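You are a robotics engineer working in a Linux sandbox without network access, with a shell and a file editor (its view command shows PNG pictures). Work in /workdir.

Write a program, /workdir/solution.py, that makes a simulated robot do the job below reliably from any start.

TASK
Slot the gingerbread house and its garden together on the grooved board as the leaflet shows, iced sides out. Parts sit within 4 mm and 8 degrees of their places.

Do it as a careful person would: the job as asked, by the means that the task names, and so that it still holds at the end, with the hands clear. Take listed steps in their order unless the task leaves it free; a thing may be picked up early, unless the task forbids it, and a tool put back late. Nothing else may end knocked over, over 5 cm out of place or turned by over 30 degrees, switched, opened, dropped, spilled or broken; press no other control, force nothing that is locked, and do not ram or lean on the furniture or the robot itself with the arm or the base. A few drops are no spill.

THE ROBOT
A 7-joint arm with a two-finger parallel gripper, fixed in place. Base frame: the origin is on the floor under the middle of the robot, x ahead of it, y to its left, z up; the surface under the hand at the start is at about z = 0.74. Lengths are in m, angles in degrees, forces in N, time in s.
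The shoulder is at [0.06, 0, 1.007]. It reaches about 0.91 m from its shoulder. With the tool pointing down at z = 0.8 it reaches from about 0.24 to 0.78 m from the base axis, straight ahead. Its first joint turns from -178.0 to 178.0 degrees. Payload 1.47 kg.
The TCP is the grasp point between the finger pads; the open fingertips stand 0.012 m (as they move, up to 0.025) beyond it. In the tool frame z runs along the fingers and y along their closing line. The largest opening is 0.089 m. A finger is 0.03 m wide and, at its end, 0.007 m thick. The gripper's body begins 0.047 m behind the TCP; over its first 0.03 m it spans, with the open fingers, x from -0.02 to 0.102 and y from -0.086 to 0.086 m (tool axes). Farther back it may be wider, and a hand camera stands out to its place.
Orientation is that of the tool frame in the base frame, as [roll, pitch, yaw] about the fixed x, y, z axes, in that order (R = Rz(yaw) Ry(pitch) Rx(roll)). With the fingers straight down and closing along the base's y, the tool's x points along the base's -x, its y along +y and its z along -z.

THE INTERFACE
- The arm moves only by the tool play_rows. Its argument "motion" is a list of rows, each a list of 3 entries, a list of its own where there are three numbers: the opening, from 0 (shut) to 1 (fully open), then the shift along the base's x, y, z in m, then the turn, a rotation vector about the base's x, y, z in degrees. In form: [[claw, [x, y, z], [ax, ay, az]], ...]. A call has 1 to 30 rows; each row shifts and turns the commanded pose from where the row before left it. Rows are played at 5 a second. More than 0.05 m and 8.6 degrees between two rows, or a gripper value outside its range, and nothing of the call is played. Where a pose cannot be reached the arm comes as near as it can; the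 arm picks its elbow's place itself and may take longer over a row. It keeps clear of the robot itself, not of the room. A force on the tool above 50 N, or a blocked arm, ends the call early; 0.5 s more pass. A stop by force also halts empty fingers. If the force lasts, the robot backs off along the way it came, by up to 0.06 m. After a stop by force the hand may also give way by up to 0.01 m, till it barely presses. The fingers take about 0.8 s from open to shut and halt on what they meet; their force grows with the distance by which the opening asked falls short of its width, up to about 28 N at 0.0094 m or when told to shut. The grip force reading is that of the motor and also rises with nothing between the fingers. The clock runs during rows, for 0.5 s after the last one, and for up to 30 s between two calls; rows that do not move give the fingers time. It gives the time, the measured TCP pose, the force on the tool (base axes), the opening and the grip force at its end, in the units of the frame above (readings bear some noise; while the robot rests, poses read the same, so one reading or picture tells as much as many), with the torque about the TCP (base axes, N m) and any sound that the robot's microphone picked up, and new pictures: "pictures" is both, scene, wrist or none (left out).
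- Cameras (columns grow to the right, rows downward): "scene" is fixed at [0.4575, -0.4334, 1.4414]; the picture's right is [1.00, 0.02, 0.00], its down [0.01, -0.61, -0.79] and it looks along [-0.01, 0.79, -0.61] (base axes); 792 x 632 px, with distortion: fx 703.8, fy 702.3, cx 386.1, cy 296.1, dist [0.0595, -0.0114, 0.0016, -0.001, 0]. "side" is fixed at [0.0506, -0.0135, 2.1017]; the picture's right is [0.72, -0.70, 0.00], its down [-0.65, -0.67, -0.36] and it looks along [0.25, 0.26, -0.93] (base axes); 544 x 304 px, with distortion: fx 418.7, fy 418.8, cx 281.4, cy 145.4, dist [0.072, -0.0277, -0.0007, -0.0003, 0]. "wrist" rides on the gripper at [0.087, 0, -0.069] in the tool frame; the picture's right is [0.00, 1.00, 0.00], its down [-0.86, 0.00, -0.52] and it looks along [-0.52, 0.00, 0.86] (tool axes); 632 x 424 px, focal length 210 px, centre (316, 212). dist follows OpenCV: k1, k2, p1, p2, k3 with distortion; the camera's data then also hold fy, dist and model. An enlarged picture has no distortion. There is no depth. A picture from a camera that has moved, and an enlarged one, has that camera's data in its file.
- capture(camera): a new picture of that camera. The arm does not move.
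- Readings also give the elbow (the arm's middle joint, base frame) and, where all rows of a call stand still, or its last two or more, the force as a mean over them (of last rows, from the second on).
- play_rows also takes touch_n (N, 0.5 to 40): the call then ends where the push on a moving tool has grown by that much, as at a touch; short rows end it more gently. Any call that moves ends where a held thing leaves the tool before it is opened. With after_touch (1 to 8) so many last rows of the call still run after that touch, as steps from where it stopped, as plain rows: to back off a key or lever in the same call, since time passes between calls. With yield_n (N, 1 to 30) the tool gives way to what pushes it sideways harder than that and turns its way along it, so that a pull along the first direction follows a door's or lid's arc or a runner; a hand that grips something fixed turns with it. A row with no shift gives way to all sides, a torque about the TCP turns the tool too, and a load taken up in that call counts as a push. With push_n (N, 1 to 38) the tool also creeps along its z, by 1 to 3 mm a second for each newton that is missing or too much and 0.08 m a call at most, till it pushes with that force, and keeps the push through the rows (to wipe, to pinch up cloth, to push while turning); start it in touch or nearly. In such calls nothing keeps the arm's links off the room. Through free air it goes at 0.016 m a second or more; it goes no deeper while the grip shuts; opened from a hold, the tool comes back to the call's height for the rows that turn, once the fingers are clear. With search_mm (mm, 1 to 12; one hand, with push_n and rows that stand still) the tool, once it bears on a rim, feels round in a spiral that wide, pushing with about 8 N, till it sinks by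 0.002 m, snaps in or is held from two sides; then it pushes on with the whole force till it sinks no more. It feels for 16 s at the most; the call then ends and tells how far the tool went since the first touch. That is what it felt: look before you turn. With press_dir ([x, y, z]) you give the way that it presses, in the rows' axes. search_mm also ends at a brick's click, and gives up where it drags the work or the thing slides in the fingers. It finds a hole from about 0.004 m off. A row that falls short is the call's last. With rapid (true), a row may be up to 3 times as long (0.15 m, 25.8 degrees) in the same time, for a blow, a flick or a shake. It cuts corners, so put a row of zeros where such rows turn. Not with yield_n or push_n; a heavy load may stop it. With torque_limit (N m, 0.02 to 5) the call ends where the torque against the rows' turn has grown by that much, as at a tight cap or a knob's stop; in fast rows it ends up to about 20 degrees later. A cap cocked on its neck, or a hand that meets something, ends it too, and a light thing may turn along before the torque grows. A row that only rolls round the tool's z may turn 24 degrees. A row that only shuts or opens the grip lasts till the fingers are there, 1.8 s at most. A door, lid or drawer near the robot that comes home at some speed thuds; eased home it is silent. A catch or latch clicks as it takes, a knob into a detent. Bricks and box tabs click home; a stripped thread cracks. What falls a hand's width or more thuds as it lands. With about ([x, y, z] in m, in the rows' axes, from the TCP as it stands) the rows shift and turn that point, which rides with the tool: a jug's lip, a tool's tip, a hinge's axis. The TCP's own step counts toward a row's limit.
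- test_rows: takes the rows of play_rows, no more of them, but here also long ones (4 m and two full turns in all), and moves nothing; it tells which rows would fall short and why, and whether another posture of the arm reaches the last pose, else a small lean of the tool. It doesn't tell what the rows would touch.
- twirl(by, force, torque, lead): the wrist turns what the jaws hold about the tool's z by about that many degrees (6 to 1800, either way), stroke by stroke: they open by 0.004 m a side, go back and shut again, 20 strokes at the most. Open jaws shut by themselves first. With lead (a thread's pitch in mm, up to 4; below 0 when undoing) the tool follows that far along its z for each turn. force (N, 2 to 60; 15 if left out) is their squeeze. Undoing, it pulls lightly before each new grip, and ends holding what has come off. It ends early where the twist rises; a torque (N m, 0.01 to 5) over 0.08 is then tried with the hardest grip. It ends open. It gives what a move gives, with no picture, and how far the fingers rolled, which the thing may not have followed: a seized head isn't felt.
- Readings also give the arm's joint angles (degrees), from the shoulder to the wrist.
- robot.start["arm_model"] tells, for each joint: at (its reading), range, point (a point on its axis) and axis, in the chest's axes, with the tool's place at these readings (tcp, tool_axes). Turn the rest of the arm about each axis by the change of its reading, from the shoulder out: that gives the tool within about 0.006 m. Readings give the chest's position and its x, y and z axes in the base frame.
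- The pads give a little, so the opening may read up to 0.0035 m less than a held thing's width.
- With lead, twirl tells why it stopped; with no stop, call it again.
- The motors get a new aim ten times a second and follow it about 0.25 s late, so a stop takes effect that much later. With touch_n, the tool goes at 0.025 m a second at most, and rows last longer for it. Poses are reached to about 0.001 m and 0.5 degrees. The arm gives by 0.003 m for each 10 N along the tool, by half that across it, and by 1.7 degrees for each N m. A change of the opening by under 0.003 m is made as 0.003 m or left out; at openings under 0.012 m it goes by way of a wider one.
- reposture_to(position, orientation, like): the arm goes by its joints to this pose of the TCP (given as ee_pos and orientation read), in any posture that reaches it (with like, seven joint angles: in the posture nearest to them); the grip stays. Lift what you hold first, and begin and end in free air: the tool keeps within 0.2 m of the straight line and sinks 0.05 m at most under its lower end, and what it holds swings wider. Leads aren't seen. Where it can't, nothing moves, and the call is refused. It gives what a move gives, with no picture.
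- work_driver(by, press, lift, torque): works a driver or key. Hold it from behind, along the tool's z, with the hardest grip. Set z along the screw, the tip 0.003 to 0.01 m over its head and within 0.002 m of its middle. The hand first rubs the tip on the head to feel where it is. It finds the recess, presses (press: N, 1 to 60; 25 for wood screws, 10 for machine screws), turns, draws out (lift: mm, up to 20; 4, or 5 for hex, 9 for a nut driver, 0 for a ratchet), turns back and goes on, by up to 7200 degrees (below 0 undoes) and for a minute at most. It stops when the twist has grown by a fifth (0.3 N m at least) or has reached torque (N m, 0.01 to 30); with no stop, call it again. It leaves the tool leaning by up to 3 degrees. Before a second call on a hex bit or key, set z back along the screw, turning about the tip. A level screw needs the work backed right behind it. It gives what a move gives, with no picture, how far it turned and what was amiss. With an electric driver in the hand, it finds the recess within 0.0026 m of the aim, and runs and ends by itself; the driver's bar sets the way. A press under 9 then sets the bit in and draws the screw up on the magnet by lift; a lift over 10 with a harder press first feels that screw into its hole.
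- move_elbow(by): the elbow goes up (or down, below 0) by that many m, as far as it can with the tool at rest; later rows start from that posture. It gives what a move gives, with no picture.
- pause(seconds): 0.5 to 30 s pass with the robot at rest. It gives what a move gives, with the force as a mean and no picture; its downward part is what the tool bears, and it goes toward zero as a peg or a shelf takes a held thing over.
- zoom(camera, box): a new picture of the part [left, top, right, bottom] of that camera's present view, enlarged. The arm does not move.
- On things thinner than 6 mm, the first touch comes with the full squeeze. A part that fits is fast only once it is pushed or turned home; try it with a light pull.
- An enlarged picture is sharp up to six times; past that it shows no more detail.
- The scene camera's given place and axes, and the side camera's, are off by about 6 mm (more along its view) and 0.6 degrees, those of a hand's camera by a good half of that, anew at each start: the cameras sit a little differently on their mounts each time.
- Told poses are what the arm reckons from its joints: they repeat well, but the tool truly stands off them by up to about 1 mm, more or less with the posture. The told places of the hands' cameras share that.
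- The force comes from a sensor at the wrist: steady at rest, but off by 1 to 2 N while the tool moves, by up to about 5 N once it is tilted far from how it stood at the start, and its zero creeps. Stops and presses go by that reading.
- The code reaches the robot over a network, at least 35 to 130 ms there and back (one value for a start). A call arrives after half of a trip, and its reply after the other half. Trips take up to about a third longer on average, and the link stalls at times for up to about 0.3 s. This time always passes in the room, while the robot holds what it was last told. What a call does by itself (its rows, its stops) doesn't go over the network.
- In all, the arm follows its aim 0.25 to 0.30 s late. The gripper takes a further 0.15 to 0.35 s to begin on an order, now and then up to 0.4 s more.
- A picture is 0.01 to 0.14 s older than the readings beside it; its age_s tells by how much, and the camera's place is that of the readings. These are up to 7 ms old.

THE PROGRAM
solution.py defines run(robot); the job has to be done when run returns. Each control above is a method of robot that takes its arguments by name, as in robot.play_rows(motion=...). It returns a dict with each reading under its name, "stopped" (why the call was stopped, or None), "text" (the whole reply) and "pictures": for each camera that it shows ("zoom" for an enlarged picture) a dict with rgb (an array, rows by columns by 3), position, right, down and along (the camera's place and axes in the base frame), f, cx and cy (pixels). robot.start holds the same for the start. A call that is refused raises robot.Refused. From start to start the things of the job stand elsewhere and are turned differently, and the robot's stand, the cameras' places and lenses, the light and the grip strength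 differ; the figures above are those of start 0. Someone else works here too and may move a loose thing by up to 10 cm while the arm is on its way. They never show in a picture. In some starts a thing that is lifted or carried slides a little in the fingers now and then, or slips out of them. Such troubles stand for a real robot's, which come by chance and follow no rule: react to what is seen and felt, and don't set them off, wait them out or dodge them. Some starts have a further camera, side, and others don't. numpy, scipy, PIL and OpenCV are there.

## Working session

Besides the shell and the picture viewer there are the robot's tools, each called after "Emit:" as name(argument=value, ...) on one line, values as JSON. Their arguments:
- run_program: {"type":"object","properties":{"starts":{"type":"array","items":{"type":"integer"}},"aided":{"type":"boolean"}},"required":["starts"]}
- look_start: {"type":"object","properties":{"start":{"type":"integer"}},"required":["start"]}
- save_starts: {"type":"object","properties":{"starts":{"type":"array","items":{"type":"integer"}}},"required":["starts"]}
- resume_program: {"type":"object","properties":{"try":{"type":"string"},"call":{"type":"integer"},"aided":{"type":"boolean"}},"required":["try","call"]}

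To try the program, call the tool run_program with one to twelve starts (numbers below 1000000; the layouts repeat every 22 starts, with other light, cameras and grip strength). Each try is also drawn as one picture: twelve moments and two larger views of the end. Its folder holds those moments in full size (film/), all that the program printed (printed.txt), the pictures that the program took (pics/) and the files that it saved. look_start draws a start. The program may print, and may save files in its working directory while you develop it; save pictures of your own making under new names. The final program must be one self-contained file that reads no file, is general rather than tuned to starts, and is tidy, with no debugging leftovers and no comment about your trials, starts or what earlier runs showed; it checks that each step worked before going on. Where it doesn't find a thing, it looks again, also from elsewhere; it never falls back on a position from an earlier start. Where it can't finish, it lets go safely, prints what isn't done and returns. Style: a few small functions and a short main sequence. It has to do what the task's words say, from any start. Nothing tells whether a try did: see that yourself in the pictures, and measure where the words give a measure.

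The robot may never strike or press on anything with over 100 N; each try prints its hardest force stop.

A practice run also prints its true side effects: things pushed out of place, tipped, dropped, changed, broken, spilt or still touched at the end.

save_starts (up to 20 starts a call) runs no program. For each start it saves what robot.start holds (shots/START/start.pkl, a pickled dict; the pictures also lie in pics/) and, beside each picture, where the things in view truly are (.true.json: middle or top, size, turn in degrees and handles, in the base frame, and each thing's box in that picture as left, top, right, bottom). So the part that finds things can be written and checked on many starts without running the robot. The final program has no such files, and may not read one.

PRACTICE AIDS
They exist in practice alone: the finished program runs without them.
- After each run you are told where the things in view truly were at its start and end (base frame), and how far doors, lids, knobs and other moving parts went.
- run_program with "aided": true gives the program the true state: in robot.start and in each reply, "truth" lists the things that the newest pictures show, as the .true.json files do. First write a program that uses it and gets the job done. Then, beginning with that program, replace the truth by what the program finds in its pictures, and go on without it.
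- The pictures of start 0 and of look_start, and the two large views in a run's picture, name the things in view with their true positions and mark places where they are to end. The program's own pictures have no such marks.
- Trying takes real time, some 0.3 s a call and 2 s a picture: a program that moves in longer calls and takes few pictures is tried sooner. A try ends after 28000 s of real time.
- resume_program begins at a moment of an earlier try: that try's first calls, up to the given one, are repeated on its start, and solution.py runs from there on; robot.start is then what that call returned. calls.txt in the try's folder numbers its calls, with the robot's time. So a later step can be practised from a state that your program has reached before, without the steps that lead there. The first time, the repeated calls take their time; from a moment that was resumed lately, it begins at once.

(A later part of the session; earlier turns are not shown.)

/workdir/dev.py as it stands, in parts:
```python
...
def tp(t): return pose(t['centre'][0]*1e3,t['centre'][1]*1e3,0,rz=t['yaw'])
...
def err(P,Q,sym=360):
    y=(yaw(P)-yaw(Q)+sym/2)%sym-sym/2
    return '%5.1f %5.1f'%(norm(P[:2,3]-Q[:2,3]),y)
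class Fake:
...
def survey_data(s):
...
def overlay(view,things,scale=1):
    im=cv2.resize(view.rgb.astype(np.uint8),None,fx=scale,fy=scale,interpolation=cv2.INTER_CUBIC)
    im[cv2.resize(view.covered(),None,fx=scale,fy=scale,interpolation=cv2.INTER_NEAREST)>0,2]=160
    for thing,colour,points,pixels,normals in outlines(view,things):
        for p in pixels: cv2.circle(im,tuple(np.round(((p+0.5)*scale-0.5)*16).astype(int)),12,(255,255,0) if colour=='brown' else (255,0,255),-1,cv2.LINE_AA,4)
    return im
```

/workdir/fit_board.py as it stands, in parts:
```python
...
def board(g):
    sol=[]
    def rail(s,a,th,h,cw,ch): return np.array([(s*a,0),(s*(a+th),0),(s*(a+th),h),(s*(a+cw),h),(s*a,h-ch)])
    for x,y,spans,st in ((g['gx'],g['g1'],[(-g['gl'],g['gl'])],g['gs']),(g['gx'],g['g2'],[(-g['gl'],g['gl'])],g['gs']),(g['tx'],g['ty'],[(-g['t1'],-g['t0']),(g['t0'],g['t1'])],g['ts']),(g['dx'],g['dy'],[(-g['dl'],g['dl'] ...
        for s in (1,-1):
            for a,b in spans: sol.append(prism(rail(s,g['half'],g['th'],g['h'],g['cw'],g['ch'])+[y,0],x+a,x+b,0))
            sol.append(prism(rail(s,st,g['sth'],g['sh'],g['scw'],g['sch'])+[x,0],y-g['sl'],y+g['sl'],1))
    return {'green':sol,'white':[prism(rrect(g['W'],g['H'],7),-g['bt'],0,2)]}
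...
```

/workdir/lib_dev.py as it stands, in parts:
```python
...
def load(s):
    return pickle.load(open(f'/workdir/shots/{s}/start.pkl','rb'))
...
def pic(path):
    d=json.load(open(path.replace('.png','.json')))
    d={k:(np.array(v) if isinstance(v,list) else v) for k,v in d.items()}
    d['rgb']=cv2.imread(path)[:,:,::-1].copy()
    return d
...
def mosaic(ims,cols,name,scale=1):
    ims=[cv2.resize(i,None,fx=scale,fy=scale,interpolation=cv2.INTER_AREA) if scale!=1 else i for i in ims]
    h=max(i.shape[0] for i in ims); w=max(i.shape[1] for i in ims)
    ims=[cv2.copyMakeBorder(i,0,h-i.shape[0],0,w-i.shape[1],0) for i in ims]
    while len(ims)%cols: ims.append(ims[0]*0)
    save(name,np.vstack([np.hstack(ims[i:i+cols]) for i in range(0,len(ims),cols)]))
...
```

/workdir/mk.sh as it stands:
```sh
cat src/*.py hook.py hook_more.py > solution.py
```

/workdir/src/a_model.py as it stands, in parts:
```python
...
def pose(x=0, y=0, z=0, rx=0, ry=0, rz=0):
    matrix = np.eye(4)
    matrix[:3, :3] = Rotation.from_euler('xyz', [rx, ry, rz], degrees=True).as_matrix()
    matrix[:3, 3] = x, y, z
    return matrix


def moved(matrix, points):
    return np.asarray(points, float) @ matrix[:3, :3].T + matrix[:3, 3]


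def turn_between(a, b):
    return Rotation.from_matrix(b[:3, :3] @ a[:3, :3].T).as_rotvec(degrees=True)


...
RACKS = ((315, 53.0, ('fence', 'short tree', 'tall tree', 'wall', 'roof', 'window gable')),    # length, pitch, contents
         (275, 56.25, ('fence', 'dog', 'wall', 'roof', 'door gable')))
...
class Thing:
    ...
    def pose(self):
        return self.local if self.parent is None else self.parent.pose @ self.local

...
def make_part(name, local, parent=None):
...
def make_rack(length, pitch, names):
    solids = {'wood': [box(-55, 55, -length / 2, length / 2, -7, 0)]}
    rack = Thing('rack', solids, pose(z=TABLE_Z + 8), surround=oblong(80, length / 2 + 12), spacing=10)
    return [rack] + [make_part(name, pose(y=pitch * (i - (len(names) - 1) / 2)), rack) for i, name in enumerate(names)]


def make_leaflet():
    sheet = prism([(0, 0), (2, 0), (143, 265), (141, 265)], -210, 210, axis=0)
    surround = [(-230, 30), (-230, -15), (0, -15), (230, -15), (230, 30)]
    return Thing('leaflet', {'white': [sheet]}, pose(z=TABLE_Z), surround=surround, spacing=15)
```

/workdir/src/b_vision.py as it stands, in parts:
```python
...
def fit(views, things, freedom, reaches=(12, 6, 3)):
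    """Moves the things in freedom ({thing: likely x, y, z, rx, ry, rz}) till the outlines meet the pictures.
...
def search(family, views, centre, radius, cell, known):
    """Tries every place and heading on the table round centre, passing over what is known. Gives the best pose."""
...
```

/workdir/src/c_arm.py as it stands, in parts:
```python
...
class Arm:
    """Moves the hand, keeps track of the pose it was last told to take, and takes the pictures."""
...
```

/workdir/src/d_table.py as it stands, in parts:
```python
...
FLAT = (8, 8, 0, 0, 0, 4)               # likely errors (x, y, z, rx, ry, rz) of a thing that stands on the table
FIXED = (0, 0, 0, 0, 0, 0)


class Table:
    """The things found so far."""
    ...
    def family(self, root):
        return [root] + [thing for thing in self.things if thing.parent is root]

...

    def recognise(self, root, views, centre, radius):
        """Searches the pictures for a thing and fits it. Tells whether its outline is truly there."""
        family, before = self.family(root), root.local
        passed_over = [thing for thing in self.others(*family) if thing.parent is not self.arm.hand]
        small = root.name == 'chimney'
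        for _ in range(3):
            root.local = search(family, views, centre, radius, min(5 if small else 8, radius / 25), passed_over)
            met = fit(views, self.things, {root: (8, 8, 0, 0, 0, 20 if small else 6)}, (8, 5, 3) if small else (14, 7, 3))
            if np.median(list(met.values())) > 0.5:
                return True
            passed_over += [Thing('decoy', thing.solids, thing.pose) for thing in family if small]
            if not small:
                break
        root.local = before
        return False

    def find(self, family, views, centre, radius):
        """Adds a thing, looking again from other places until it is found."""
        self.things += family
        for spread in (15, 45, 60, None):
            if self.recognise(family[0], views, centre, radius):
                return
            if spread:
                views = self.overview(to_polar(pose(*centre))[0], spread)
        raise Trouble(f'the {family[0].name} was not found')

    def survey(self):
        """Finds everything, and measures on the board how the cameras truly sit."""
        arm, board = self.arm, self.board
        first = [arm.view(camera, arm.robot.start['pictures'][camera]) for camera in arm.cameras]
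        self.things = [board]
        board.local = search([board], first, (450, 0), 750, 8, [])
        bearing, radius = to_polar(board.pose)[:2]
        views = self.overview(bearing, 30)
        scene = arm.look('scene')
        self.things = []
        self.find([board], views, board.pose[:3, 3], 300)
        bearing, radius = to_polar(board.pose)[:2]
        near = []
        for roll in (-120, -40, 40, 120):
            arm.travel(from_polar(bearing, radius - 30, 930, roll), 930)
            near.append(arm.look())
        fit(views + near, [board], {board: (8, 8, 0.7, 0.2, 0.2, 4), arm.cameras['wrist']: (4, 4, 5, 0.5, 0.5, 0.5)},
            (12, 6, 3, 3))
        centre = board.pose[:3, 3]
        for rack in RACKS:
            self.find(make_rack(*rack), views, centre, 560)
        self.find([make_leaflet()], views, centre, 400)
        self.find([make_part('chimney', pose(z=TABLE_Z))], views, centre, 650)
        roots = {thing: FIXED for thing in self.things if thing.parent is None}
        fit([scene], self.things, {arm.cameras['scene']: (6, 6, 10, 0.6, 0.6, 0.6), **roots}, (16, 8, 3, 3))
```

Emit:
run_program(starts=[3], aided=true)

```text
start 3: the program ran to its end; ended at 73 s after 24 calls; force stops 0; side effects: none; picture: runs/009_start3/film.png
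truly, at the start (base frame, m): grooved board middle [0.48, -0.044, 0.749], turned -60.0 degrees; gingerbread fence middle [0.338, 0.25, 0.767], turned -91.0 degrees; gingerbread dog middle [0.394, 0.248, 0.778], turned -91.0 degrees; gingerbread wall middle [0.45, 0.248, 0.787], turned -91.0 degrees; gingerbread roof middle [0.507, 0.247, 0.79], turned -91.0 degrees; gingerbread door gable middle [0.563, 0.246, 0.815], turned -91.0 degrees; gingerbread fence middle [0.349, -0.402, 0.767], turned -71.0 degrees; gingerbread short tree middle [0.399, -0.384, 0.781], turned -71.0 degrees; gingerbread tall tree middle [0.45, -0.367, 0.797], turned -71.0 degrees; gingerbread wall middle [0.5, -0.35, 0.787], turned -71.0 degrees; gingerbread roof middle [0.55, -0.333, 0.79], turned -71.0 degrees; gingerbread window gable middle [0.6, -0.315, 0.815], turned -71.0 degrees; gingerbread chimney middle [0.358, 0.394, 0.762], turned -114.0 degrees; cooling rack middle [0.45, 0.248, 0.75], turned -91.0 degrees; leaflet middle [0.81, 0.032, 0.873], turned -81.0 degrees
truly, at the end (base frame, m): grooved board middle [0.48, -0.044, 0.749], turned -60.0 degrees; gingerbread fence middle [0.338, 0.25, 0.767], turned -91.0 degrees; gingerbread dog middle [0.394, 0.248, 0.778], turned -91.0 degrees; gingerbread wall middle [0.45, 0.248, 0.787], turned -91.0 degrees; gingerbread roof middle [0.507, 0.247, 0.79], turned -91.0 degrees; gingerbread door gable middle [0.563, 0.246, 0.815], turned -91.0 degrees; gingerbread fence middle [0.349, -0.402, 0.767], turned -71.0 degrees; gingerbread short tree middle [0.399, -0.385, 0.781], turned -71.0 degrees; gingerbread tall tree middle [0.45, -0.367, 0.797], turned -71.0 degrees; gingerbread wall middle [0.5, -0.35, 0.787], turned -71.0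 degrees; gingerbread roof middle [0.55, -0.333, 0.79], turned -71.0 degrees; gingerbread window gable middle [0.54, -0.206, 0.756], turned 12.0 degrees; gingerbread chimney middle [0.358, 0.394, 0.762], turned -114.0 degrees; leaflet middle [0.81, 0.032, 0.873], turned -81.0 degrees; cooling rack middle [0.475, -0.359, 0.75], turned -71.0 degrees
Not done: the hand was stopped on its way
```

```bash
cd /workdir && cat runs/009_start3/dev.log; python -c "
import pickle,numpy as np
d=pickle.load(open('runs/009_start3/looks.pkl','rb'))
for c in d['calls'][-3:]: print(c[0],c[1],len(c[2].get('motion',[])),c[3]['text'])
print(np.round([r[1] for r in d['calls'][-1][2]['motion']],3).tolist())"
```

```text
survey n=16 board [480.8 -43.8 749.9 0.1 0.0 -60.2] cam [3.5 0.4 -0.7 0.3 -0.3 0.1]
== window gable n=16
  track window gable 0.88 true-est [0.2 0.2 -0.5] yaw 0 tilt 0
  held [-0.2 0.0 131.1 -0.0 0.0 0.0] w 5.6 aim err [0.6 0.1 -0.5 0.1 -0.0 0.0]
   ! 24 stopped in row 12: the held thing left the tool; the commanded pose is now the measured one ['heard: thud', 'stopped in row 12: the held thing left the tool; the commanded pose is now the measured one']
22 play_rows 6 time_s: 63.7
ee_pos: [0.5999, -0.3154, 0.893]
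orientation: [180.0, 0.0, -71.2]
wrist_force: [0.0, -0.3, -0.6]
mean force: [0.01, -0.28, -0.5]
moment: [0.05, 0.01, 0.0]
width: 0.0056
grasp_force: 27.3
joint angles: [-0.9, 41.4, -42.1, 80.8, 28.5, 68.7, 25.0]
elbow: [0.2821, -0.0391, 1.2011]
joints allow a turn about the tool's z of: [160.0, -220.0]
chest position: [0.0, -0.0, 1.0069]
chest axes: [[1.0, 0.0, 0.0], [0.0, 1.0, 0.0], [0.0, 0.0, 1.0]]
23 play_rows 30 time_s: 70.4
ee_pos: [0.5302, -0.179, 1.0395]
orientation: [179.7, -0.1, -18.2]
wrist_force: [0.1, -0.2, -0.3]
moment: [0.02, 0.01, 0.01]
width: 0.0056
grasp_force: 26.6
joint angles: [19.0, 6.0, -42.0, 99.6, 3.8, 75.9, -5.6]
elbow: [0.137, -0.0111, 1.2938]
joints allow a turn about the tool's z of: [180.0, -170.0]
chest position: [0.0, -0.0, 1.0069]
chest axes: [[1.0, 0.0, 0.0], [0.0, 1.0, 0.0], [0.0, 0.0, 1.0]]
24 play_rows 30 time_s: 73.2
ee_pos: [0.5352, -0.117, 1.0397]
orientation: [179.6, 0.0, 21.2]
wrist_force: [-0.3, -0.6, 0.3]
moment: [0.07, -0.04, 0.01]
width: 0.0
grasp_force: 22.1
joint angles: [21.6, 2.1, -36.1, 103.0, 1.0, 75.0, -35.9]
elbow: [0.1207, -0.0088, 1.298]
joints allow a turn about the tool's z of: [210.0, -140.0]
chest position: [0.0, -0.0, 1.0069]
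chest axes: [[1.0, 0.0, 0.0], [0.0, 1.0, 0.0], [0.0, 0.0, 1.0]]
heard: thud
stopped in row 12: the held thing left the tool; the commanded pose is now the measured one
[[0.001, 0.006, 0.0], [0.001, 0.006, 0.0], [0.001, 0.006, 0.0], [0.001, 0.006, 0.0], [0.001, 0.006, 0.0], [0.0, 0.006, 0.0], [0.0, 0.006, 0.0], [0.0, 0.005, -0.0], [0.0, 0.005, 0.0], [0.0, 0.005, 0.0], [0.0, 0.005, 0.0], [0.0, 0.005, 0.0], [0.0, 0.005, 0.0], [-0.0, 0.005, 0.0], [-0.0, 0.005, 0.0], [-0.0, 0.005, -0.0], [-0.0, 0.005, 0.0], [-0.0, 0.005, 0.0], [-0.0, 0.005, 0.0], [-0.0, 0.005, 0.0], [-0.0, 0.005, 0.0], [-0.001, 0.005, -0.0], [-0.001, 0.005, -0.0], [-0.001, 0.005, 0.0], [-0.001, 0.005, 0.0], [-0.001, 0.005, -0.0], [-0.001, 0.005, 0.0], [-0.001, 0.005, 0.0], [-0.001, 0.005, 0.0], [-0.001, 0.005, 0.0]]
```

View /workdir/runs/009_start3/film.png

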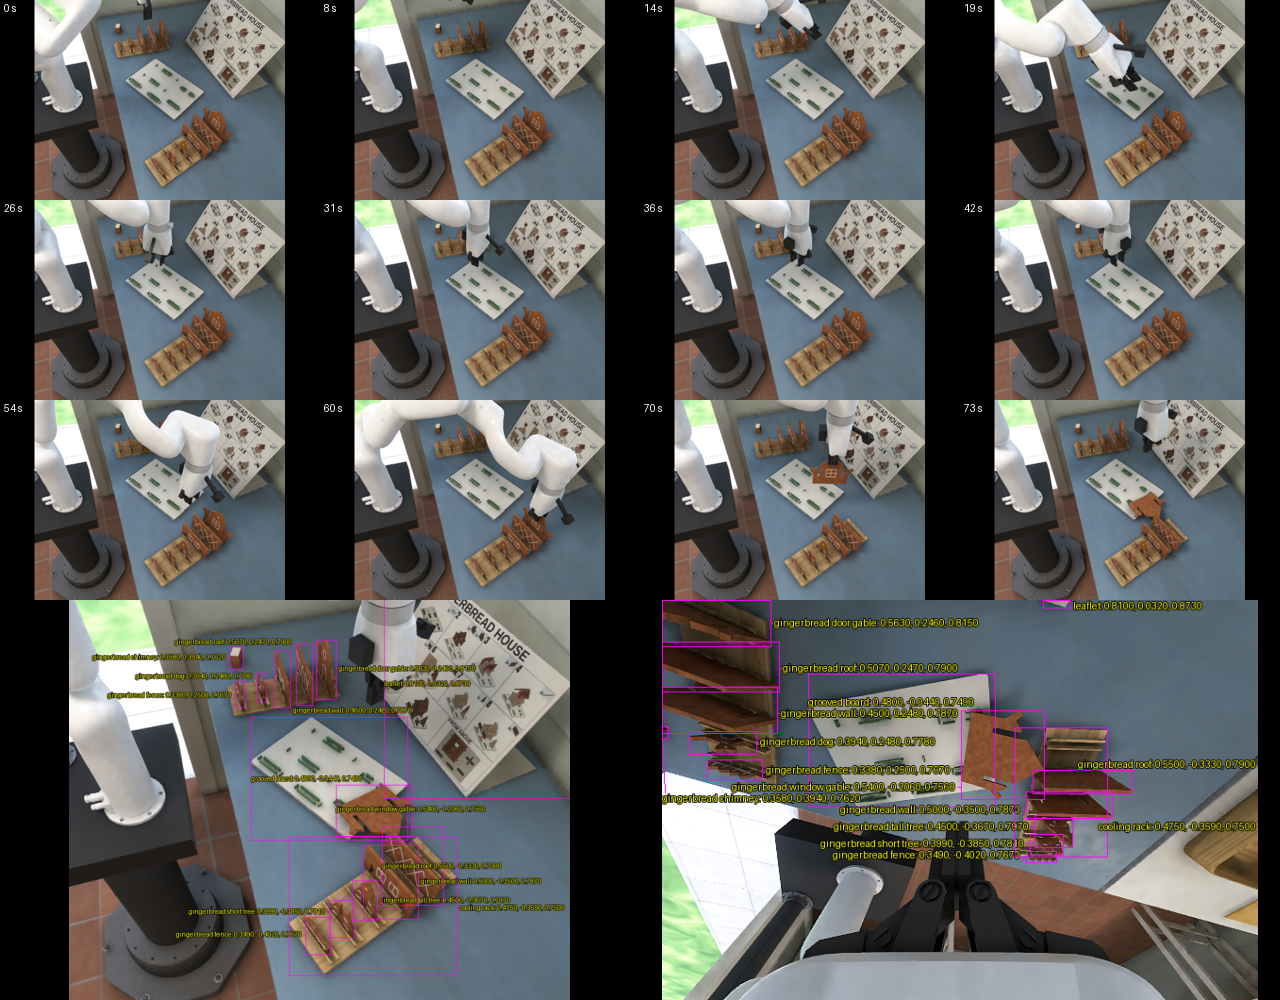

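Emit:
run_program(starts=[7,9], aided=true)

```text
start 7: the program ran to its end; ended at 64 s after 28 calls; force stops 0; side effects: none; picture: runs/010_start7/film.png
truly, at the start (base frame, m): grooved board middle [0.517, 0.13, 0.749], turned 51.0 degrees; gingerbread fence middle [0.399, 0.398, 0.767], turned -71.0 degrees; gingerbread dog middle [0.453, 0.416, 0.778], turned -71.0 degrees; gingerbread wall middle [0.505, 0.435, 0.787], turned -71.0 degrees; gingerbread roof middle [0.558, 0.454, 0.79], turned -71.0 degrees; gingerbread door gable middle [0.611, 0.473, 0.815], turned -71.0 degrees; gingerbread fence middle [0.477, -0.197, 0.767], turned -88.0 degrees; gingerbread short tree middle [0.53, -0.195, 0.781], turned -88.0 degrees; gingerbread tall tree middle [0.582, -0.193, 0.797], turned -88.0 degrees; gingerbread wall middle [0.635, -0.192, 0.787], turned -88.0 degrees; gingerbread roof middle [0.688, -0.19, 0.79], turned -88.0 degrees; gingerbread window gable middle [0.741, -0.189, 0.815], turned -88.0 degrees; gingerbread chimney middle [0.407, 0.595, 0.762], turned 150.0 degrees; cooling rack middle [0.505, 0.435, 0.75], turned -71.0 degrees; leaflet middle [0.831, 0.175, 0.873], turned -92.0 degrees
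truly, at the end (base frame, m): grooved board middle [0.517, 0.13, 0.749], turned 51.0 degrees; gingerbread fence middle [0.399, 0.398, 0.767], turned -71.0 degrees; gingerbread dog middle [0.453, 0.416, 0.778], turned -71.0 degrees; gingerbread wall middle [0.505, 0.435, 0.787], turned -71.0 degrees; gingerbread roof middle [0.558, 0.454, 0.79], turned -71.0 degrees; gingerbread door gable middle [0.611, 0.473, 0.815], turned -71.0 degrees; gingerbread fence middle [0.477, -0.197, 0.767], turned -88.0 degrees; gingerbread short tree middle [0.53, -0.195, 0.781], turned -88.0 degrees; gingerbread tall tree middle [0.582, -0.193, 0.797], turned -88.0 degrees; gingerbread wall middle [0.635, -0.192, 0.787], turned -88.0 degrees; gingerbread roof middle [0.688, -0.19, 0.79], turned -88.0 degrees; gingerbread window gable middle [0.741, -0.189, 0.815], turned -88.0 degrees; gingerbread chimney middle [0.407, 0.595, 0.762], turned 150.0 degrees
Not done: the board was not found

start 9: the program ran to its end; ended at 65 s after 28 calls; force stops 0; side effects: none; picture: runs/010_start9/film.png
truly, at the start (base frame, m): grooved board middle [0.481, -0.099, 0.749], turned 163.0 degrees; gingerbread fence middle [0.317, 0.126, 0.767], turned -74.0 degrees; gingerbread dog middle [0.371, 0.141, 0.778], turned -74.0 degrees; gingerbread wall middle [0.425, 0.157, 0.787], turned -74.0 degrees; gingerbread roof middle [0.479, 0.173, 0.79], turned -74.0 degrees; gingerbread door gable middle [0.533, 0.189, 0.815], turned -74.0 degrees; gingerbread fence middle [0.383, -0.381, 0.767], turned -84.0 degrees; gingerbread short tree middle [0.436, -0.376, 0.781], turned -84.0 degrees; gingerbread tall tree middle [0.489, -0.371, 0.797], turned -84.0 degrees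; gingerbread wall middle [0.541, -0.365, 0.787], turned -84.0 degrees; gingerbread roof middle [0.594, -0.36, 0.79], turned -84.0 degrees; gingerbread window gable middle [0.647, -0.355, 0.815], turned -84.0 degrees; gingerbread chimney middle [0.544, 0.304, 0.762], turned 14.0 degrees; cooling rack middle [0.515, -0.368, 0.75], turned -84.0 degrees
truly, at the end (base frame, m): grooved board middle [0.481, -0.099, 0.749], turned 163.0 degrees; gingerbread fence middle [0.317, 0.126, 0.767], turned -74.0 degrees; gingerbread dog middle [0.371, 0.141, 0.778], turned -74.0 degrees; gingerbread wall middle [0.425, 0.157, 0.787], turned -74.0 degrees; gingerbread roof middle [0.479, 0.173, 0.79], turned -74.0 degrees; gingerbread door gable middle [0.533, 0.189, 0.815], turned -74.0 degrees; gingerbread fence middle [0.383, -0.381, 0.767], turned -84.0 degrees; gingerbread short tree middle [0.436, -0.376, 0.781], turned -84.0 degrees; gingerbread tall tree middle [0.489, -0.371, 0.797], turned -84.0 degrees; gingerbread wall middle [0.541, -0.365, 0.787], turned -84.0 degrees; gingerbread roof middle [0.594, -0.36, 0.79], turned -84.0 degrees; gingerbread window gable middle [0.647, -0.355, 0.815], turned -84.0 degrees; gingerbread chimney middle [0.544, 0.304, 0.762], turned 14.0 degrees; cooling rack middle [0.515, -0.368, 0.75], turned -84.0 degrees
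Not done: the board was not found
```

```bash
cd /workdir && python - <<'EOF'
s=open('src/d_table.py').read()
s=s.replace('''    def recognise(self, root, views, centre, radius):''','''    def recognise(self, root, views, centre, radius, freedom=()):''')
s=s.replace('''            met = fit(views, self.things, {root: (8, 8, 0, 0, 0, 20 if small else 6)}, (8, 5, 3) if small else (14, 7, 3))
''','''            met = fit(views, self.things, {root: (8, 8, 0, 0, 0, 20 if small else 6), **dict(freedom)},
                      (8, 5, 3) if small else (14, 7, 4, 3))
''')
s=s.replace('''    def find(self, family, views, centre, radius):''','''    def find(self, family, views, centre, radius, freedom=()):''')
s=s.replace("if self.recognise(family[0], views, centre, radius):","if self.recognise(family[0], views, centre, radius, freedom):")
s=s.replace('''        self.things = [board]
        board.local = search([board], first''','''        mount = {arm.cameras['wrist']: (4, 4, 5, 0.5, 0.5, 0.5)}
        board.local = search([board], first''')
s=s.replace('''        self.things = []
        self.find([board], views, board.pose[:3, 3], 300)''','''        self.find([board], views + [scene], board.pose[:3, 3], 300, {**mount, arm.cameras['scene']: STAND_ERROR})''')
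s=s.replace('''{board: (8, 8, 0.7, 0.2, 0.2, 4), arm.cameras['wrist']: (4, 4, 5, 0.5, 0.5, 0.5)},
            (12, 6, 3, 3))''','''{board: (8, 8, 0.7, 0.2, 0.2, 4), **mount}, (12, 6, 3, 3))''')
s=s.replace("(6, 6, 10, 0.6, 0.6, 0.6)","STAND_ERROR")
s=s.replace("FIXED = (0, 0, 0, 0, 0, 0)\n","FIXED = (0, 0, 0, 0, 0, 0)\nSTAND_ERROR = (6, 6, 10, 0.6, 0.6, 0.6)\n")
open('src/d_table.py','w').write(s)
EOF
cat > t_survey.py <<'EOF'
from dev import *
for s in map(int,sys.argv[1:]):
    arm,V,tr=survey_data(s); t0=time.time()
    q=V['survey']+V['scene']+V['cal']
    arm.travel=lambda *a:None; arm.look=lambda c='wrist':q.pop(0)
    l0=arm.cameras['wrist'].local; s0=arm.cameras['scene'].local
    t=Table(arm); t.survey()
    g=lambda n:[tp(t) for t in tr if n in t['name']]
    n={x.name:x for x in t.things}
    d=inv(l0)@arm.cameras['wrist'].local; e=inv(s0)@arm.cameras['scene'].local
    print(s,*[k[:4]+err(n[k].pose@pose(y=96.5*(k=='leaflet')),g(k)[0],180 if k=='chimney' else 360) for k in ('board','window gable','door gable','leaflet','chimney')],np.round(d[:3,3],1),np.round(e[:3,3],1),np.round(turn_between(np.eye(4),e),1),
      '%.2f'%np.mean(list(fit(V['scene'],t.things,{x:FIXED for x in t.things[:1]}|{arm.cameras['scene']:(.1,)*6},(3,)).values())),'%.1fs'%(time.time()-t0),flush=True)
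EOF
python t_survey.py 0 1 2 3 4 5 > /tmp/a.txt & python t_survey.py 6 7 8 9 10 > /tmp/b.txt; wait; cat /tmp/a.txt /tmp/b.txt; sh mk.sh
```

```text
0 boar  0.7  -0.2 wind  0.2  -0.3 door  0.6  -0.4 leaf  3.4  -0.1 chim  1.0   0.0 [-0.5 -0.1 -6. ] [-6.4  1.4  4.3] [-0.5 -0.2  0.4] 1.00 6.7s
1 boar  0.3  -0.3 wind  0.1   0.1 door  0.7  -0.5 leaf  3.6   0.3 chim  0.4   0.2 [1.7 0.7 3.6] [-2.1 -2.9 -5.6] [ 0.3  0.4 -0.2] 0.75 7.1s
2 boar  1.5  -0.3 wind  1.0  -0.2 door  1.2  -0.7 leaf  3.7  -0.0 chim  0.6  -0.4 [-4.2 -0.8 -2.4] [-6.9 -9.4 -5.6] [ 0.2  0.1 -0.5] 0.82 7.7s
3 boar  0.5  -0.2 wind  1.1  -0.1 door  0.5  -0.2 leaf  2.3   0.0 chim  1.3   0.5 [ 3.7  0.5 -0.9] [ 6.  -5.6  3.2] [-0.5  0.2  0.2] 0.82 6.4s
4 boar  0.5  -0.0 wind  0.8   0.5 door  0.7   0.2 leaf  2.4   0.2 chim  0.2   0.1 [ 0.3 -0.6  5.6] [-2.4 -7.2 -2.3] [-0.5  1.1  0.1] 0.96 6.8s
5 boar  0.9   0.0 wind  0.6   0.1 door  0.2   0.3 leaf  3.4  -0.4 chim  1.3   1.9 [-1.3  3.8 -5.1] [-6.5 -5.4 -2. ] [0.1 0.4 0.3] 0.85 5.7s
6 boar  0.6   0.1 wind  0.9   0.4 door  0.8  -0.6 leaf  2.8   0.0 chim  0.4   0.7 [-3.   0.7  9.3] [-1.5 -3.1  3.2] [ 0.2  0.2 -0. ] 0.87 6.5s
7 boar  0.4   0.3 wind  1.0  -0.1 door  0.6   0.3 leaf  2.4   0.2 chim  1.0   0.4 [-3.4  1.7  5.1] [-7.  -3.9  3.6] [ 0.1 -0.  -0.5] 0.74 6.9s
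8 boar  0.9   0.1 wind  1.0   0.6 door  1.7  -0.6 leaf  1.7  -0.1 chim  1.2  -0.4 [ 1.4 -1.5  1.9] [-2.9 -1.3 -2.4] [0.4 0.2 0. ] 0.71 7.7s
9 boar  0.3   0.1 wind  0.4  -0.4 door  0.5   0.1 leaf  2.8  -0.4 chim  1.2  -0.4 [-2.6  3.9 -5.3] [ 4.9 -2.7  7.9] [ 0.  -0.   0.3] 0.81 6.4s
10 boar  1.3  -0.1 wind  1.9   0.3 door  0.7  -0.7 leaf  4.1  -0.5 chim  1.6   1.5 [ 0.4 -1.7  3. ] [-3.3 -7.1 -1.2] [ 0.1 -0.3  1. ] 0.98 7.0s
```

Emit:
run_program(starts=[7,9], aided=true)

```text
start 7: the program crashed; ended at 149 s after 72 calls; force stops 0; side effects: gb front is still touched; picture: runs/011_start7/film.png
truly, at the start (base frame, m): grooved board middle [0.517, 0.13, 0.749], turned 51.0 degrees; gingerbread fence middle [0.399, 0.398, 0.767], turned -71.0 degrees; gingerbread dog middle [0.453, 0.416, 0.778], turned -71.0 degrees; gingerbread wall middle [0.505, 0.435, 0.787], turned -71.0 degrees; gingerbread roof middle [0.558, 0.454, 0.79], turned -71.0 degrees; gingerbread door gable middle [0.611, 0.473, 0.815], turned -71.0 degrees; gingerbread fence middle [0.477, -0.197, 0.767], turned -88.0 degrees; gingerbread short tree middle [0.53, -0.195, 0.781], turned -88.0 degrees; gingerbread tall tree middle [0.582, -0.193, 0.797], turned -88.0 degrees; gingerbread wall middle [0.635, -0.192, 0.787], turned -88.0 degrees; gingerbread roof middle [0.688, -0.19, 0.79], turned -88.0 degrees; gingerbread window gable middle [0.741, -0.189, 0.815], turned -88.0 degrees; gingerbread chimney middle [0.407, 0.595, 0.762], turned 150.0 degrees; cooling rack middle [0.505, 0.435, 0.75], turned -71.0 degrees; leaflet middle [0.831, 0.175, 0.873], turned -92.0 degrees
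truly, at the end (base frame, m): grooved board middle [0.517, 0.13, 0.749], turned 51.0 degrees; gingerbread fence middle [0.399, 0.398, 0.767], turned -71.0 degrees; gingerbread dog middle [0.453, 0.416, 0.778], turned -71.0 degrees; gingerbread wall middle [0.505, 0.435, 0.787], turned -71.0 degrees; gingerbread roof middle [0.558, 0.454, 0.79], turned -71.0 degrees; gingerbread door gable middle [0.501, 0.083, 0.82], turned 51.0 degrees; gingerbread fence middle [0.477, -0.197, 0.767], turned -88.0 degrees; gingerbread short tree middle [0.53, -0.195, 0.781], turned -88.0 degrees; gingerbread tall tree middle [0.582, -0.193, 0.797], turned -88.0 degrees; gingerbread wall middle [0.635, -0.192, 0.787], turned -88.0 degrees; gingerbread roof middle [0.688, -0.19, 0.79], turned -88.0 degrees; gingerbread window gable middle [0.437, 0.137, 0.817], turned -129.0 degrees; gingerbread chimney middle [0.407, 0.595, 0.762], turned 150.0 degrees; cooling rack middle [0.609, -0.193, 0.75], turned -88.0 degrees; leaflet middle [0.831, 0.175, 0.873], turned -92.0 degrees; cooling rack middle [0.505, 0.435, 0.75], turned -71.0 degrees
Traceback (most recent call last):
  File "solution.py", line 870, in run
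    try: _run(p)
         ~~~~^^^
  File "solution.py", line 798, in run
    build(table, *step)
    ~~~~~^^^^^^^^^^^^^^
  File "solution.py", line 843, in g
    r=f(*a,**k)
  File "solution.py", line 781, in build
    seat(arm, part, board.pose @ chosen, depth)
    ~~~~^^^^^^^^^^^^^^^^^^^^^^^^^^^^^^^^^^^^^^^
  File "solution.py", line 843, in g
    r=f(*a,**k)
  File "solution.py", line 757, in seat
    aside = aside + 0.8 * push / norm(push) if norm(push) > 1 else home[:3, :2] @ tries.pop(0)
                                                                                  ~~~~~~~~~^^^
IndexError: pop from empty list

start 9: the program ran to its end; ended at 77 s after 25 calls; force stops 0; side effects: none; picture: runs/011_start9/film.png
truly, at the start (base frame, m): grooved board middle [0.481, -0.099, 0.749], turned 163.0 degrees; gingerbread fence middle [0.317, 0.126, 0.767], turned -74.0 degrees; gingerbread dog middle [0.371, 0.141, 0.778], turned -74.0 degrees; gingerbread wall middle [0.425, 0.157, 0.787], turned -74.0 degrees; gingerbread roof middle [0.479, 0.173, 0.79], turned -74.0 degrees; gingerbread door gable middle [0.533, 0.189, 0.815], turned -74.0 degrees; gingerbread fence middle [0.383, -0.381, 0.767], turned -84.0 degrees; gingerbread short tree middle [0.436, -0.376, 0.781], turned -84.0 degrees; gingerbread tall tree middle [0.489, -0.371, 0.797], turned -84.0 degrees; gingerbread wall middle [0.541, -0.365, 0.787], turned -84.0 degrees; gingerbread roof middle [0.594, -0.36, 0.79], turned -84.0 degrees; gingerbread window gable middle [0.647, -0.355, 0.815], turned -84.0 degrees; gingerbread chimney middle [0.544, 0.304, 0.762], turned 14.0 degrees; cooling rack middle [0.515, -0.368, 0.75], turned -84.0 degrees
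truly, at the end (base frame, m): grooved board middle [0.481, -0.099, 0.749], turned 163.0 degrees; gingerbread fence middle [0.317, 0.126, 0.767], turned -74.0 degrees; gingerbread dog middle [0.371, 0.141, 0.778], turned -74.0 degrees; gingerbread wall middle [0.425, 0.157, 0.787], turned -74.0 degrees; gingerbread roof middle [0.479, 0.173, 0.79], turned -74.0 degrees; gingerbread door gable middle [0.533, 0.189, 0.815], turned -74.0 degrees; gingerbread fence middle [0.383, -0.381, 0.767], turned -84.0 degrees; gingerbread short tree middle [0.436, -0.376, 0.781], turned -84.0 degrees; gingerbread tall tree middle [0.489, -0.371, 0.797], turned -84.0 degrees; gingerbread wall middle [0.541, -0.365, 0.787], turned -84.0 degrees; gingerbread roof middle [0.594, -0.36, 0.79], turned -84.0 degrees; gingerbread window gable middle [0.525, -0.114, 0.772], turned -17.0 degrees; gingerbread chimney middle [0.544, 0.304, 0.762], turned 14.0 degrees; cooling rack middle [0.515, -0.368, 0.75], turned -84.0 degrees; leaflet middle [0.814, -0.097, 0.873], turned -84.0 degrees; cooling rack middle [0.425, 0.157, 0.75], turned -74.0 degrees
Not done: the hand was stopped on its way
```

```bash
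cd /workdir && cat runs/011_start7/dev.log | cut -c1-200; echo; cat runs/011_start9/dev.log | cut -c1-200 | head -50
```

```text
survey n=16 board [517.2 130.4 750.0 -0.0 0.0 51.4] cam [-3.1 1.7 5.2 0.1 -0.5 -0.1]
== window gable n=16
  track window gable 0.94 true-est [0.3 -0.7 -0.5] yaw 0 tilt 0
  held [-9.4 -0.0 126.9 -31.3 -0.0 177.3] w 6.5 aim err [0.4 -0.7 -0.2 0.1 -0.0 0.2]
  track board 0.98 true-est [0.0 -0.2 -0.1] yaw -0 tilt 0
   ! 28 stopped in row 11: the force on the tool changed by as much as was asked; the commanded pose now lies on the row's line, as far along as the tool got []
  touch n=28 [-0.1 -0.0 0.1 0.2 0.0 -0.3] F [-0.5 -0.4 0.5]
  placed true-est [0.1 0.2 -0.5] yaw -0 tilt 0
== door gable n=32
  track door gable 0.94 true-est [-0.2 -0.4 -0.5] yaw -0 tilt 0
  held [9.0 0.0 124.8 -0.0 30.0 0.0] w 6.5 aim err [0.1 0.8 -0.0 -0.1 0.2 0.2]
  track board 0.96 true-est [0.2 -0.3 -11.9] yaw -0 tilt 0
   ! 44 stopped in row 3: the force on the tool changed by as much as was asked; the commanded pose now lies on the row's line, as far along as the tool got []
  touch n=44 [0.3 0.2 11.8 -0.1 -0.2 -0.3] F [0.6 0.2 0.2]
   ! 47 stopped in row 4: the force on the tool changed by as much as was asked; the commanded pose now lies on the row's line, as far along as the tool got []
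  touch n=47 [0.5 1.1 11.6 -0.1 -0.2 -0.3] F [0.3 0.1 0.1]
   ! 50 stopped in row 5: the force on the tool changed by as much as was asked; the commanded pose now lies on the row's line, as far along as the tool got []
  touch n=50 [0.2 -0.7 11.5 -0.1 -0.2 -0.2] F [0.3 0.5 0.5]
   ! 53 stopped in row 3: the force on the tool changed by as much as was asked; the commanded pose now lies on the row's line, as far along as the tool got []
  touch n=53 [0.4 0.3 13.9 -0.1 0.1 -0.3] F [-1.1 0.3 -0.0]
   ! 56 stopped in row 4: the force on the tool changed by as much as was asked; the commanded pose now lies on the row's line, as far along as the tool got []
  touch n=56 [-1.0 0.5 13.7 -0.1 -0.1 -0.3] F [0.3 -0.1 0.5]
   ! 59 stopped in row 4: the force on the tool changed by as much as was asked; the commanded pose now lies on the row's line, as far along as the tool got []
  touch n=59 [-0.2 1.9 14.0 -0.2 -0.1 -0.2] F [0.3 -0.9 0.3]
   ! 62 stopped in row 5: the force on the tool changed by as much as was asked; the commanded pose now lies on the row's line, as far along as the tool got []
  touch n=62 [0.2 -1.5 14.0 0.0 -0.2 -0.2] F [0.1 0.7 0.3]
   ! 65 stopped in row 5: the force on the tool changed by as much as was asked; the commanded pose now lies on the row's line, as far along as the tool got []
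  touch n=65 [-0.4 -2.6 14.0 -0.1 -0.1 -0.2] F [0.2 1.2 0.3]
   ! 68 stopped in row 4: the force on the tool changed by as much as was asked; the commanded pose now lies on the row's line, as far along as the tool got []
  touch n=68 [1.0 0.1 14.6 -0.3 0.5 -0.2] F [-0.6 -0.1 0.3]
   ! 71 stopped in row 6: the force on the tool changed by as much as was asked; the commanded pose now lies on the row's line, as far along as the tool got []
  touch n=71 [-1.4 -0.5 13.9 -0.4 -0.4 -0.2] F [2.4 -0.1 0.9]

survey n=17 board [480.9 -98.6 750.3 0.1 0.1 163.1] cam [-2.1 3.7 -5.2 -0.0 -0.1 0.1]
== window gable n=17
  track window gable 0.90 true-est [-0.2 0.1 -0.5] yaw 1 tilt 0
  held [-2.7 0.0 129.5 -0.0 -10.0 -0.0] w 5.9 aim err [-0.3 0.1 -0.1 -0.2 -0.1 0.2]
   ! 25 stopped in row 6: the held thing left the tool; the commanded pose is now the measured one ['heard: thud', 'stopped in row 6: the held thing left the tool; the commanded pose is now the measur
```

```bash
cd /workdir && cat >> dev.py <<'EOF'
class Run:
    def __init__(s,path):
        s.path=path if path.startswith('/') else '/workdir/runs/'+path
        d=pickle.load(open(s.path+'/looks.pkl','rb')); s.looks=d['looks']; s.calls=d['calls']; s.start=d['start']
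        import lib_dev
        s.start['pictures']={c:lib_dev.pic(f'{s.path}/pics/000_{c}.png') for c in ('wrist','scene')}
    def index(s,n): return [i for i,l in enumerate(s.looks) if l['n']==n][0]
    def table(s,n):
        L=s.looks[s.index(n)]; arm=Arm(Fake(s.start)); t=Table(arm)
        arm.hand.local=arm.aim=L['hand']; arm.width=L['width']
        for k,v in L['cams'].items(): arm.cameras[k].local=v
        racks=list(RACKS)
        for name,par,local in L['things']:
            x=t.board if name=='board' else make_rack(*racks.pop(0))[0] if name=='rack' else make_leaflet() if name=='leaflet' else make_part(name,local)
            x.local=local; t.things.append(x)
        al=t.things+[arm.hand]
        for x,(name,par,local) in zip(t.things,L['things']): x.parent=None if par is None else al[par]
        return t,(t.things[L['part']] if L['part'] is not None else None)
    def view(s,t,n):
        L=s.looks[s.index(n)]; p=dict(L['meta']); f=glob.glob(f'{s.path}/pics/{n:03d}_*.png')[0]
        p['rgb']=cv2.imread(f)[:,:,::-1].copy(); t.arm.hand.local=L['hand']; t.arm.width=L['width']
        return t.arm.view(L['cam'],p)
    def list(s):
        return [(l['n'],l['cam'][0],l['stage'],l['things'][l['part']][0] if l['part'] is not None else None) for l in s.looks]
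def mid(part):
    c=np.vstack([s.reshape(-1,3) for g in part.solids.values() for s in g]); return (c.min(0)+c.max(0))/2
def true_err(part,truth):
    P=part.pose; m=moved(P,mid(part)); c=[t for t in truth or [] if t['name'].endswith(part.name)]
    if not c: return np.full(3,np.nan)
    t=min(c,key=lambda t:norm(np.array(t['centre'])*1e3-m))
    return P[:3,:3].T@(np.array(t['centre'])*1e3-m)
def six(P): return np.round(np.r_[P[:3,3],turn_between(np.eye(4),P)],1)
np.set_printoptions(suppress=True,linewidth=200)
EOF
python -c "
from dev import *
r=Run('011_start7'); print(r.list()); ims=[]
for n in [l['n'] for l in r.looks if l['stage']=='carry']:
    t,p=r.table(n); ims.append(overlay(r.view(t,n),t.things))
mosaic(ims,2,'m0')
"
```

```text
[(3, 'w', None, None), (5, 'w', None, None), (7, 'w', None, None), (8, 's', None, None), (10, 'w', None, None), (12, 'w', None, None), (14, 'w', None, None), (16, 'w', None, None), (19, 'w', 'take', 'window gable'), (25, 'w', 'carry', 'window gable'), (26, 's', 'carry', 'window gable'), (31, 'w', 'placed', 'window gable'), (32, 's', 'placed', 'window gable'), (35, 'w', 'take', 'door gable'), (41, 'w', 'carry', 'door gable'), (42, 's', 'carry', 'door gable')]Traceback (most recent call last):
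  File "<string>", line 5, in <module>
    t,p=r.table(n); ims.append(overlay(r.view(t,n),t.things))
                                       ~~~~~~^^^^^
  File "/workdir/dev.py", line 46, in view
    L=s.looks[s.index(n)]; p=dict(L['meta']); f=glob.glob(f'{s.path}/pics/{n:03d}_*.png')[0]
                                                ~~~~~~~~~~~~~~~~~~~~~~~~~~~~~~~~~~~~~~~~~^^^
IndexError: list index out of range
```

View /workdir/pics/m0.png

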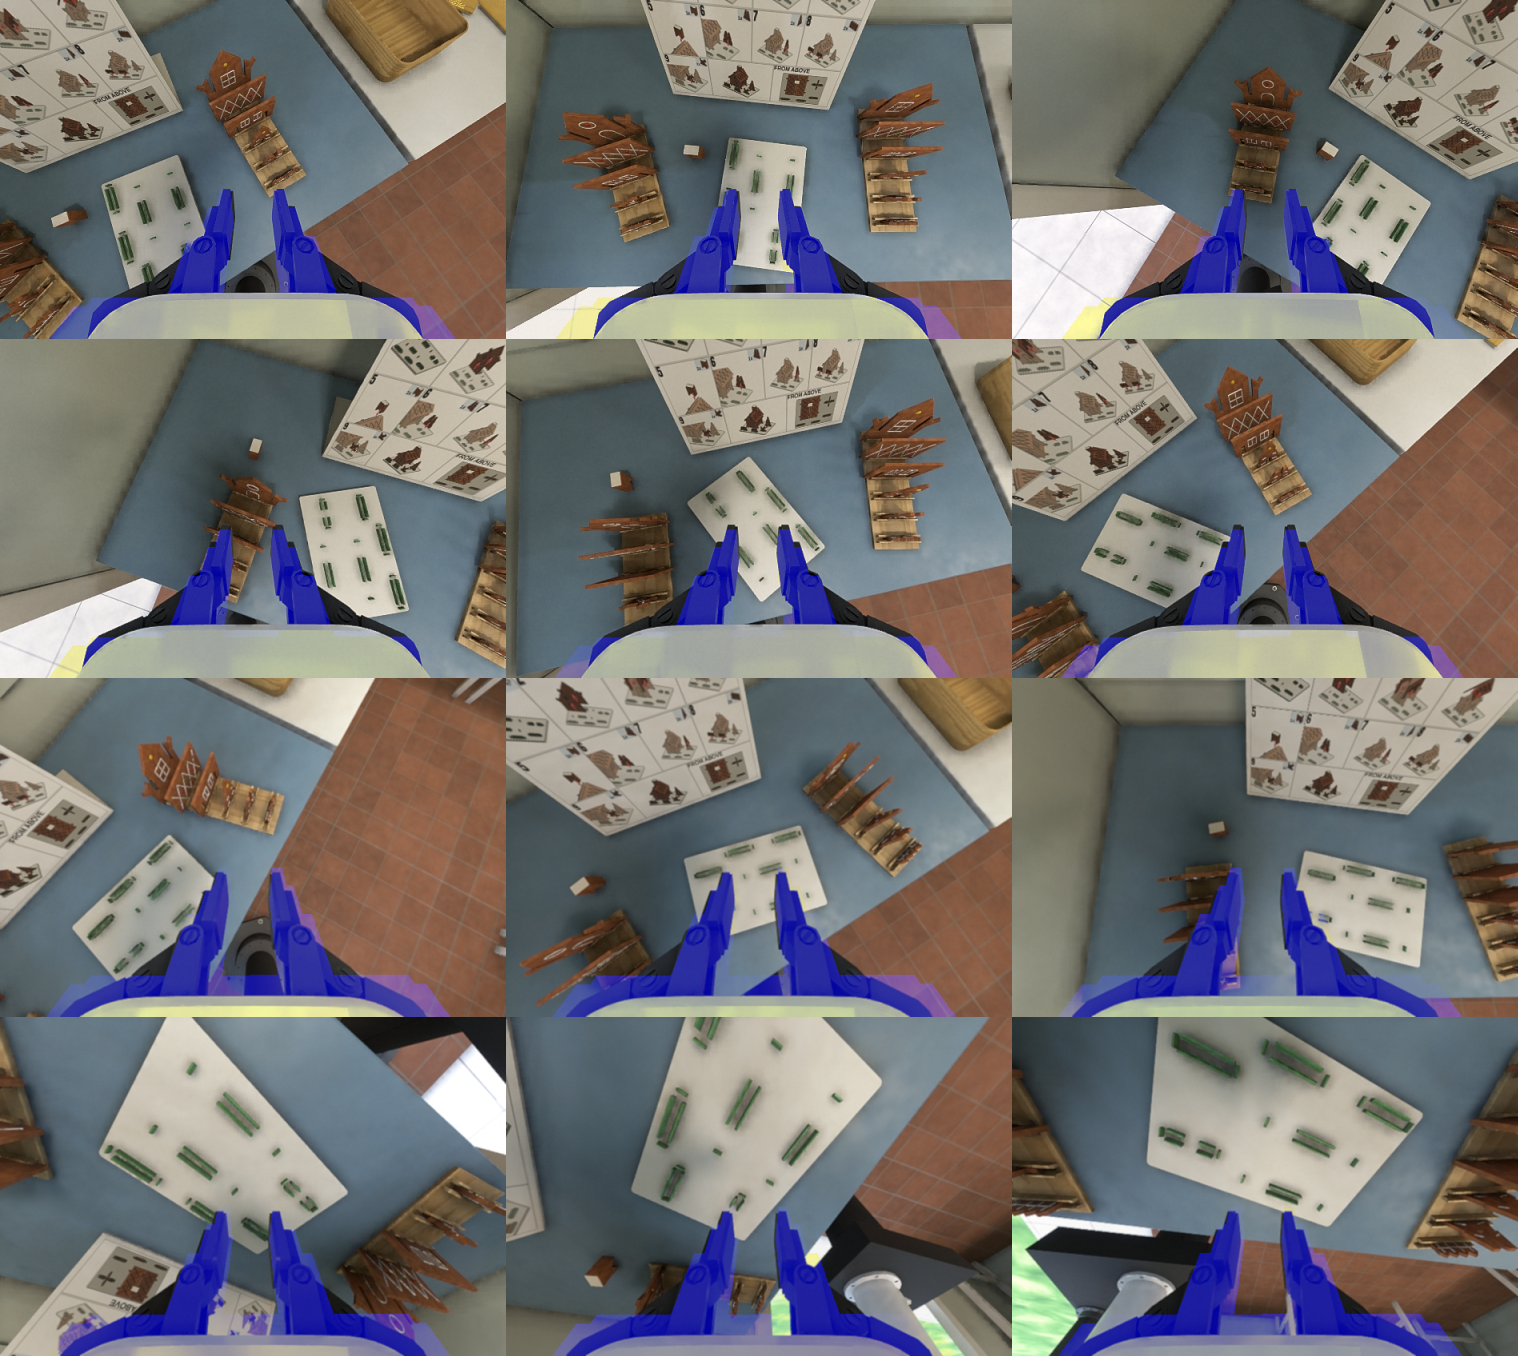

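```bash
cd /workdir && ls runs/011_start7/pics/*.png | xargs -n1 basename | tr '\n' ' '; python - <<'EOF'
s=open('dev.py').read()
s=s.replace("f=glob.glob(f'{s.path}/pics/{n:03d}_*.png')[0]","f=sorted(glob.glob(f'{s.path}/pics/*.png'),key=lambda f:int(f.split('/')[-1].split('_')[0]))[-len(s.looks):][s.index(n)]")
open('dev.py','w').write(s)
EOF
python -c "
from dev import *
r=Run('011_start7'); ims=[]
for n in [l['n'] for l in r.looks if l['stage']=='carry']:
    t,p=r.table(n); ims.append(overlay(r.view(t,n),t.things))
mosaic(ims,2,'m0',0.9)
"
```

```text
000_scene.png 000_side.png 000_wrist.png 004_wrist.png 007_wrist.png 009_wrist.png 010_scene.png 013_wrist.png 015_wrist.png 018_wrist.png 020_wrist.png 024_wrist.png 032_wrist.png 033_zoom.png 040_wrist.png 041_zoom.png 045_wrist.png 054_wrist.png 055_zoom.png 
```

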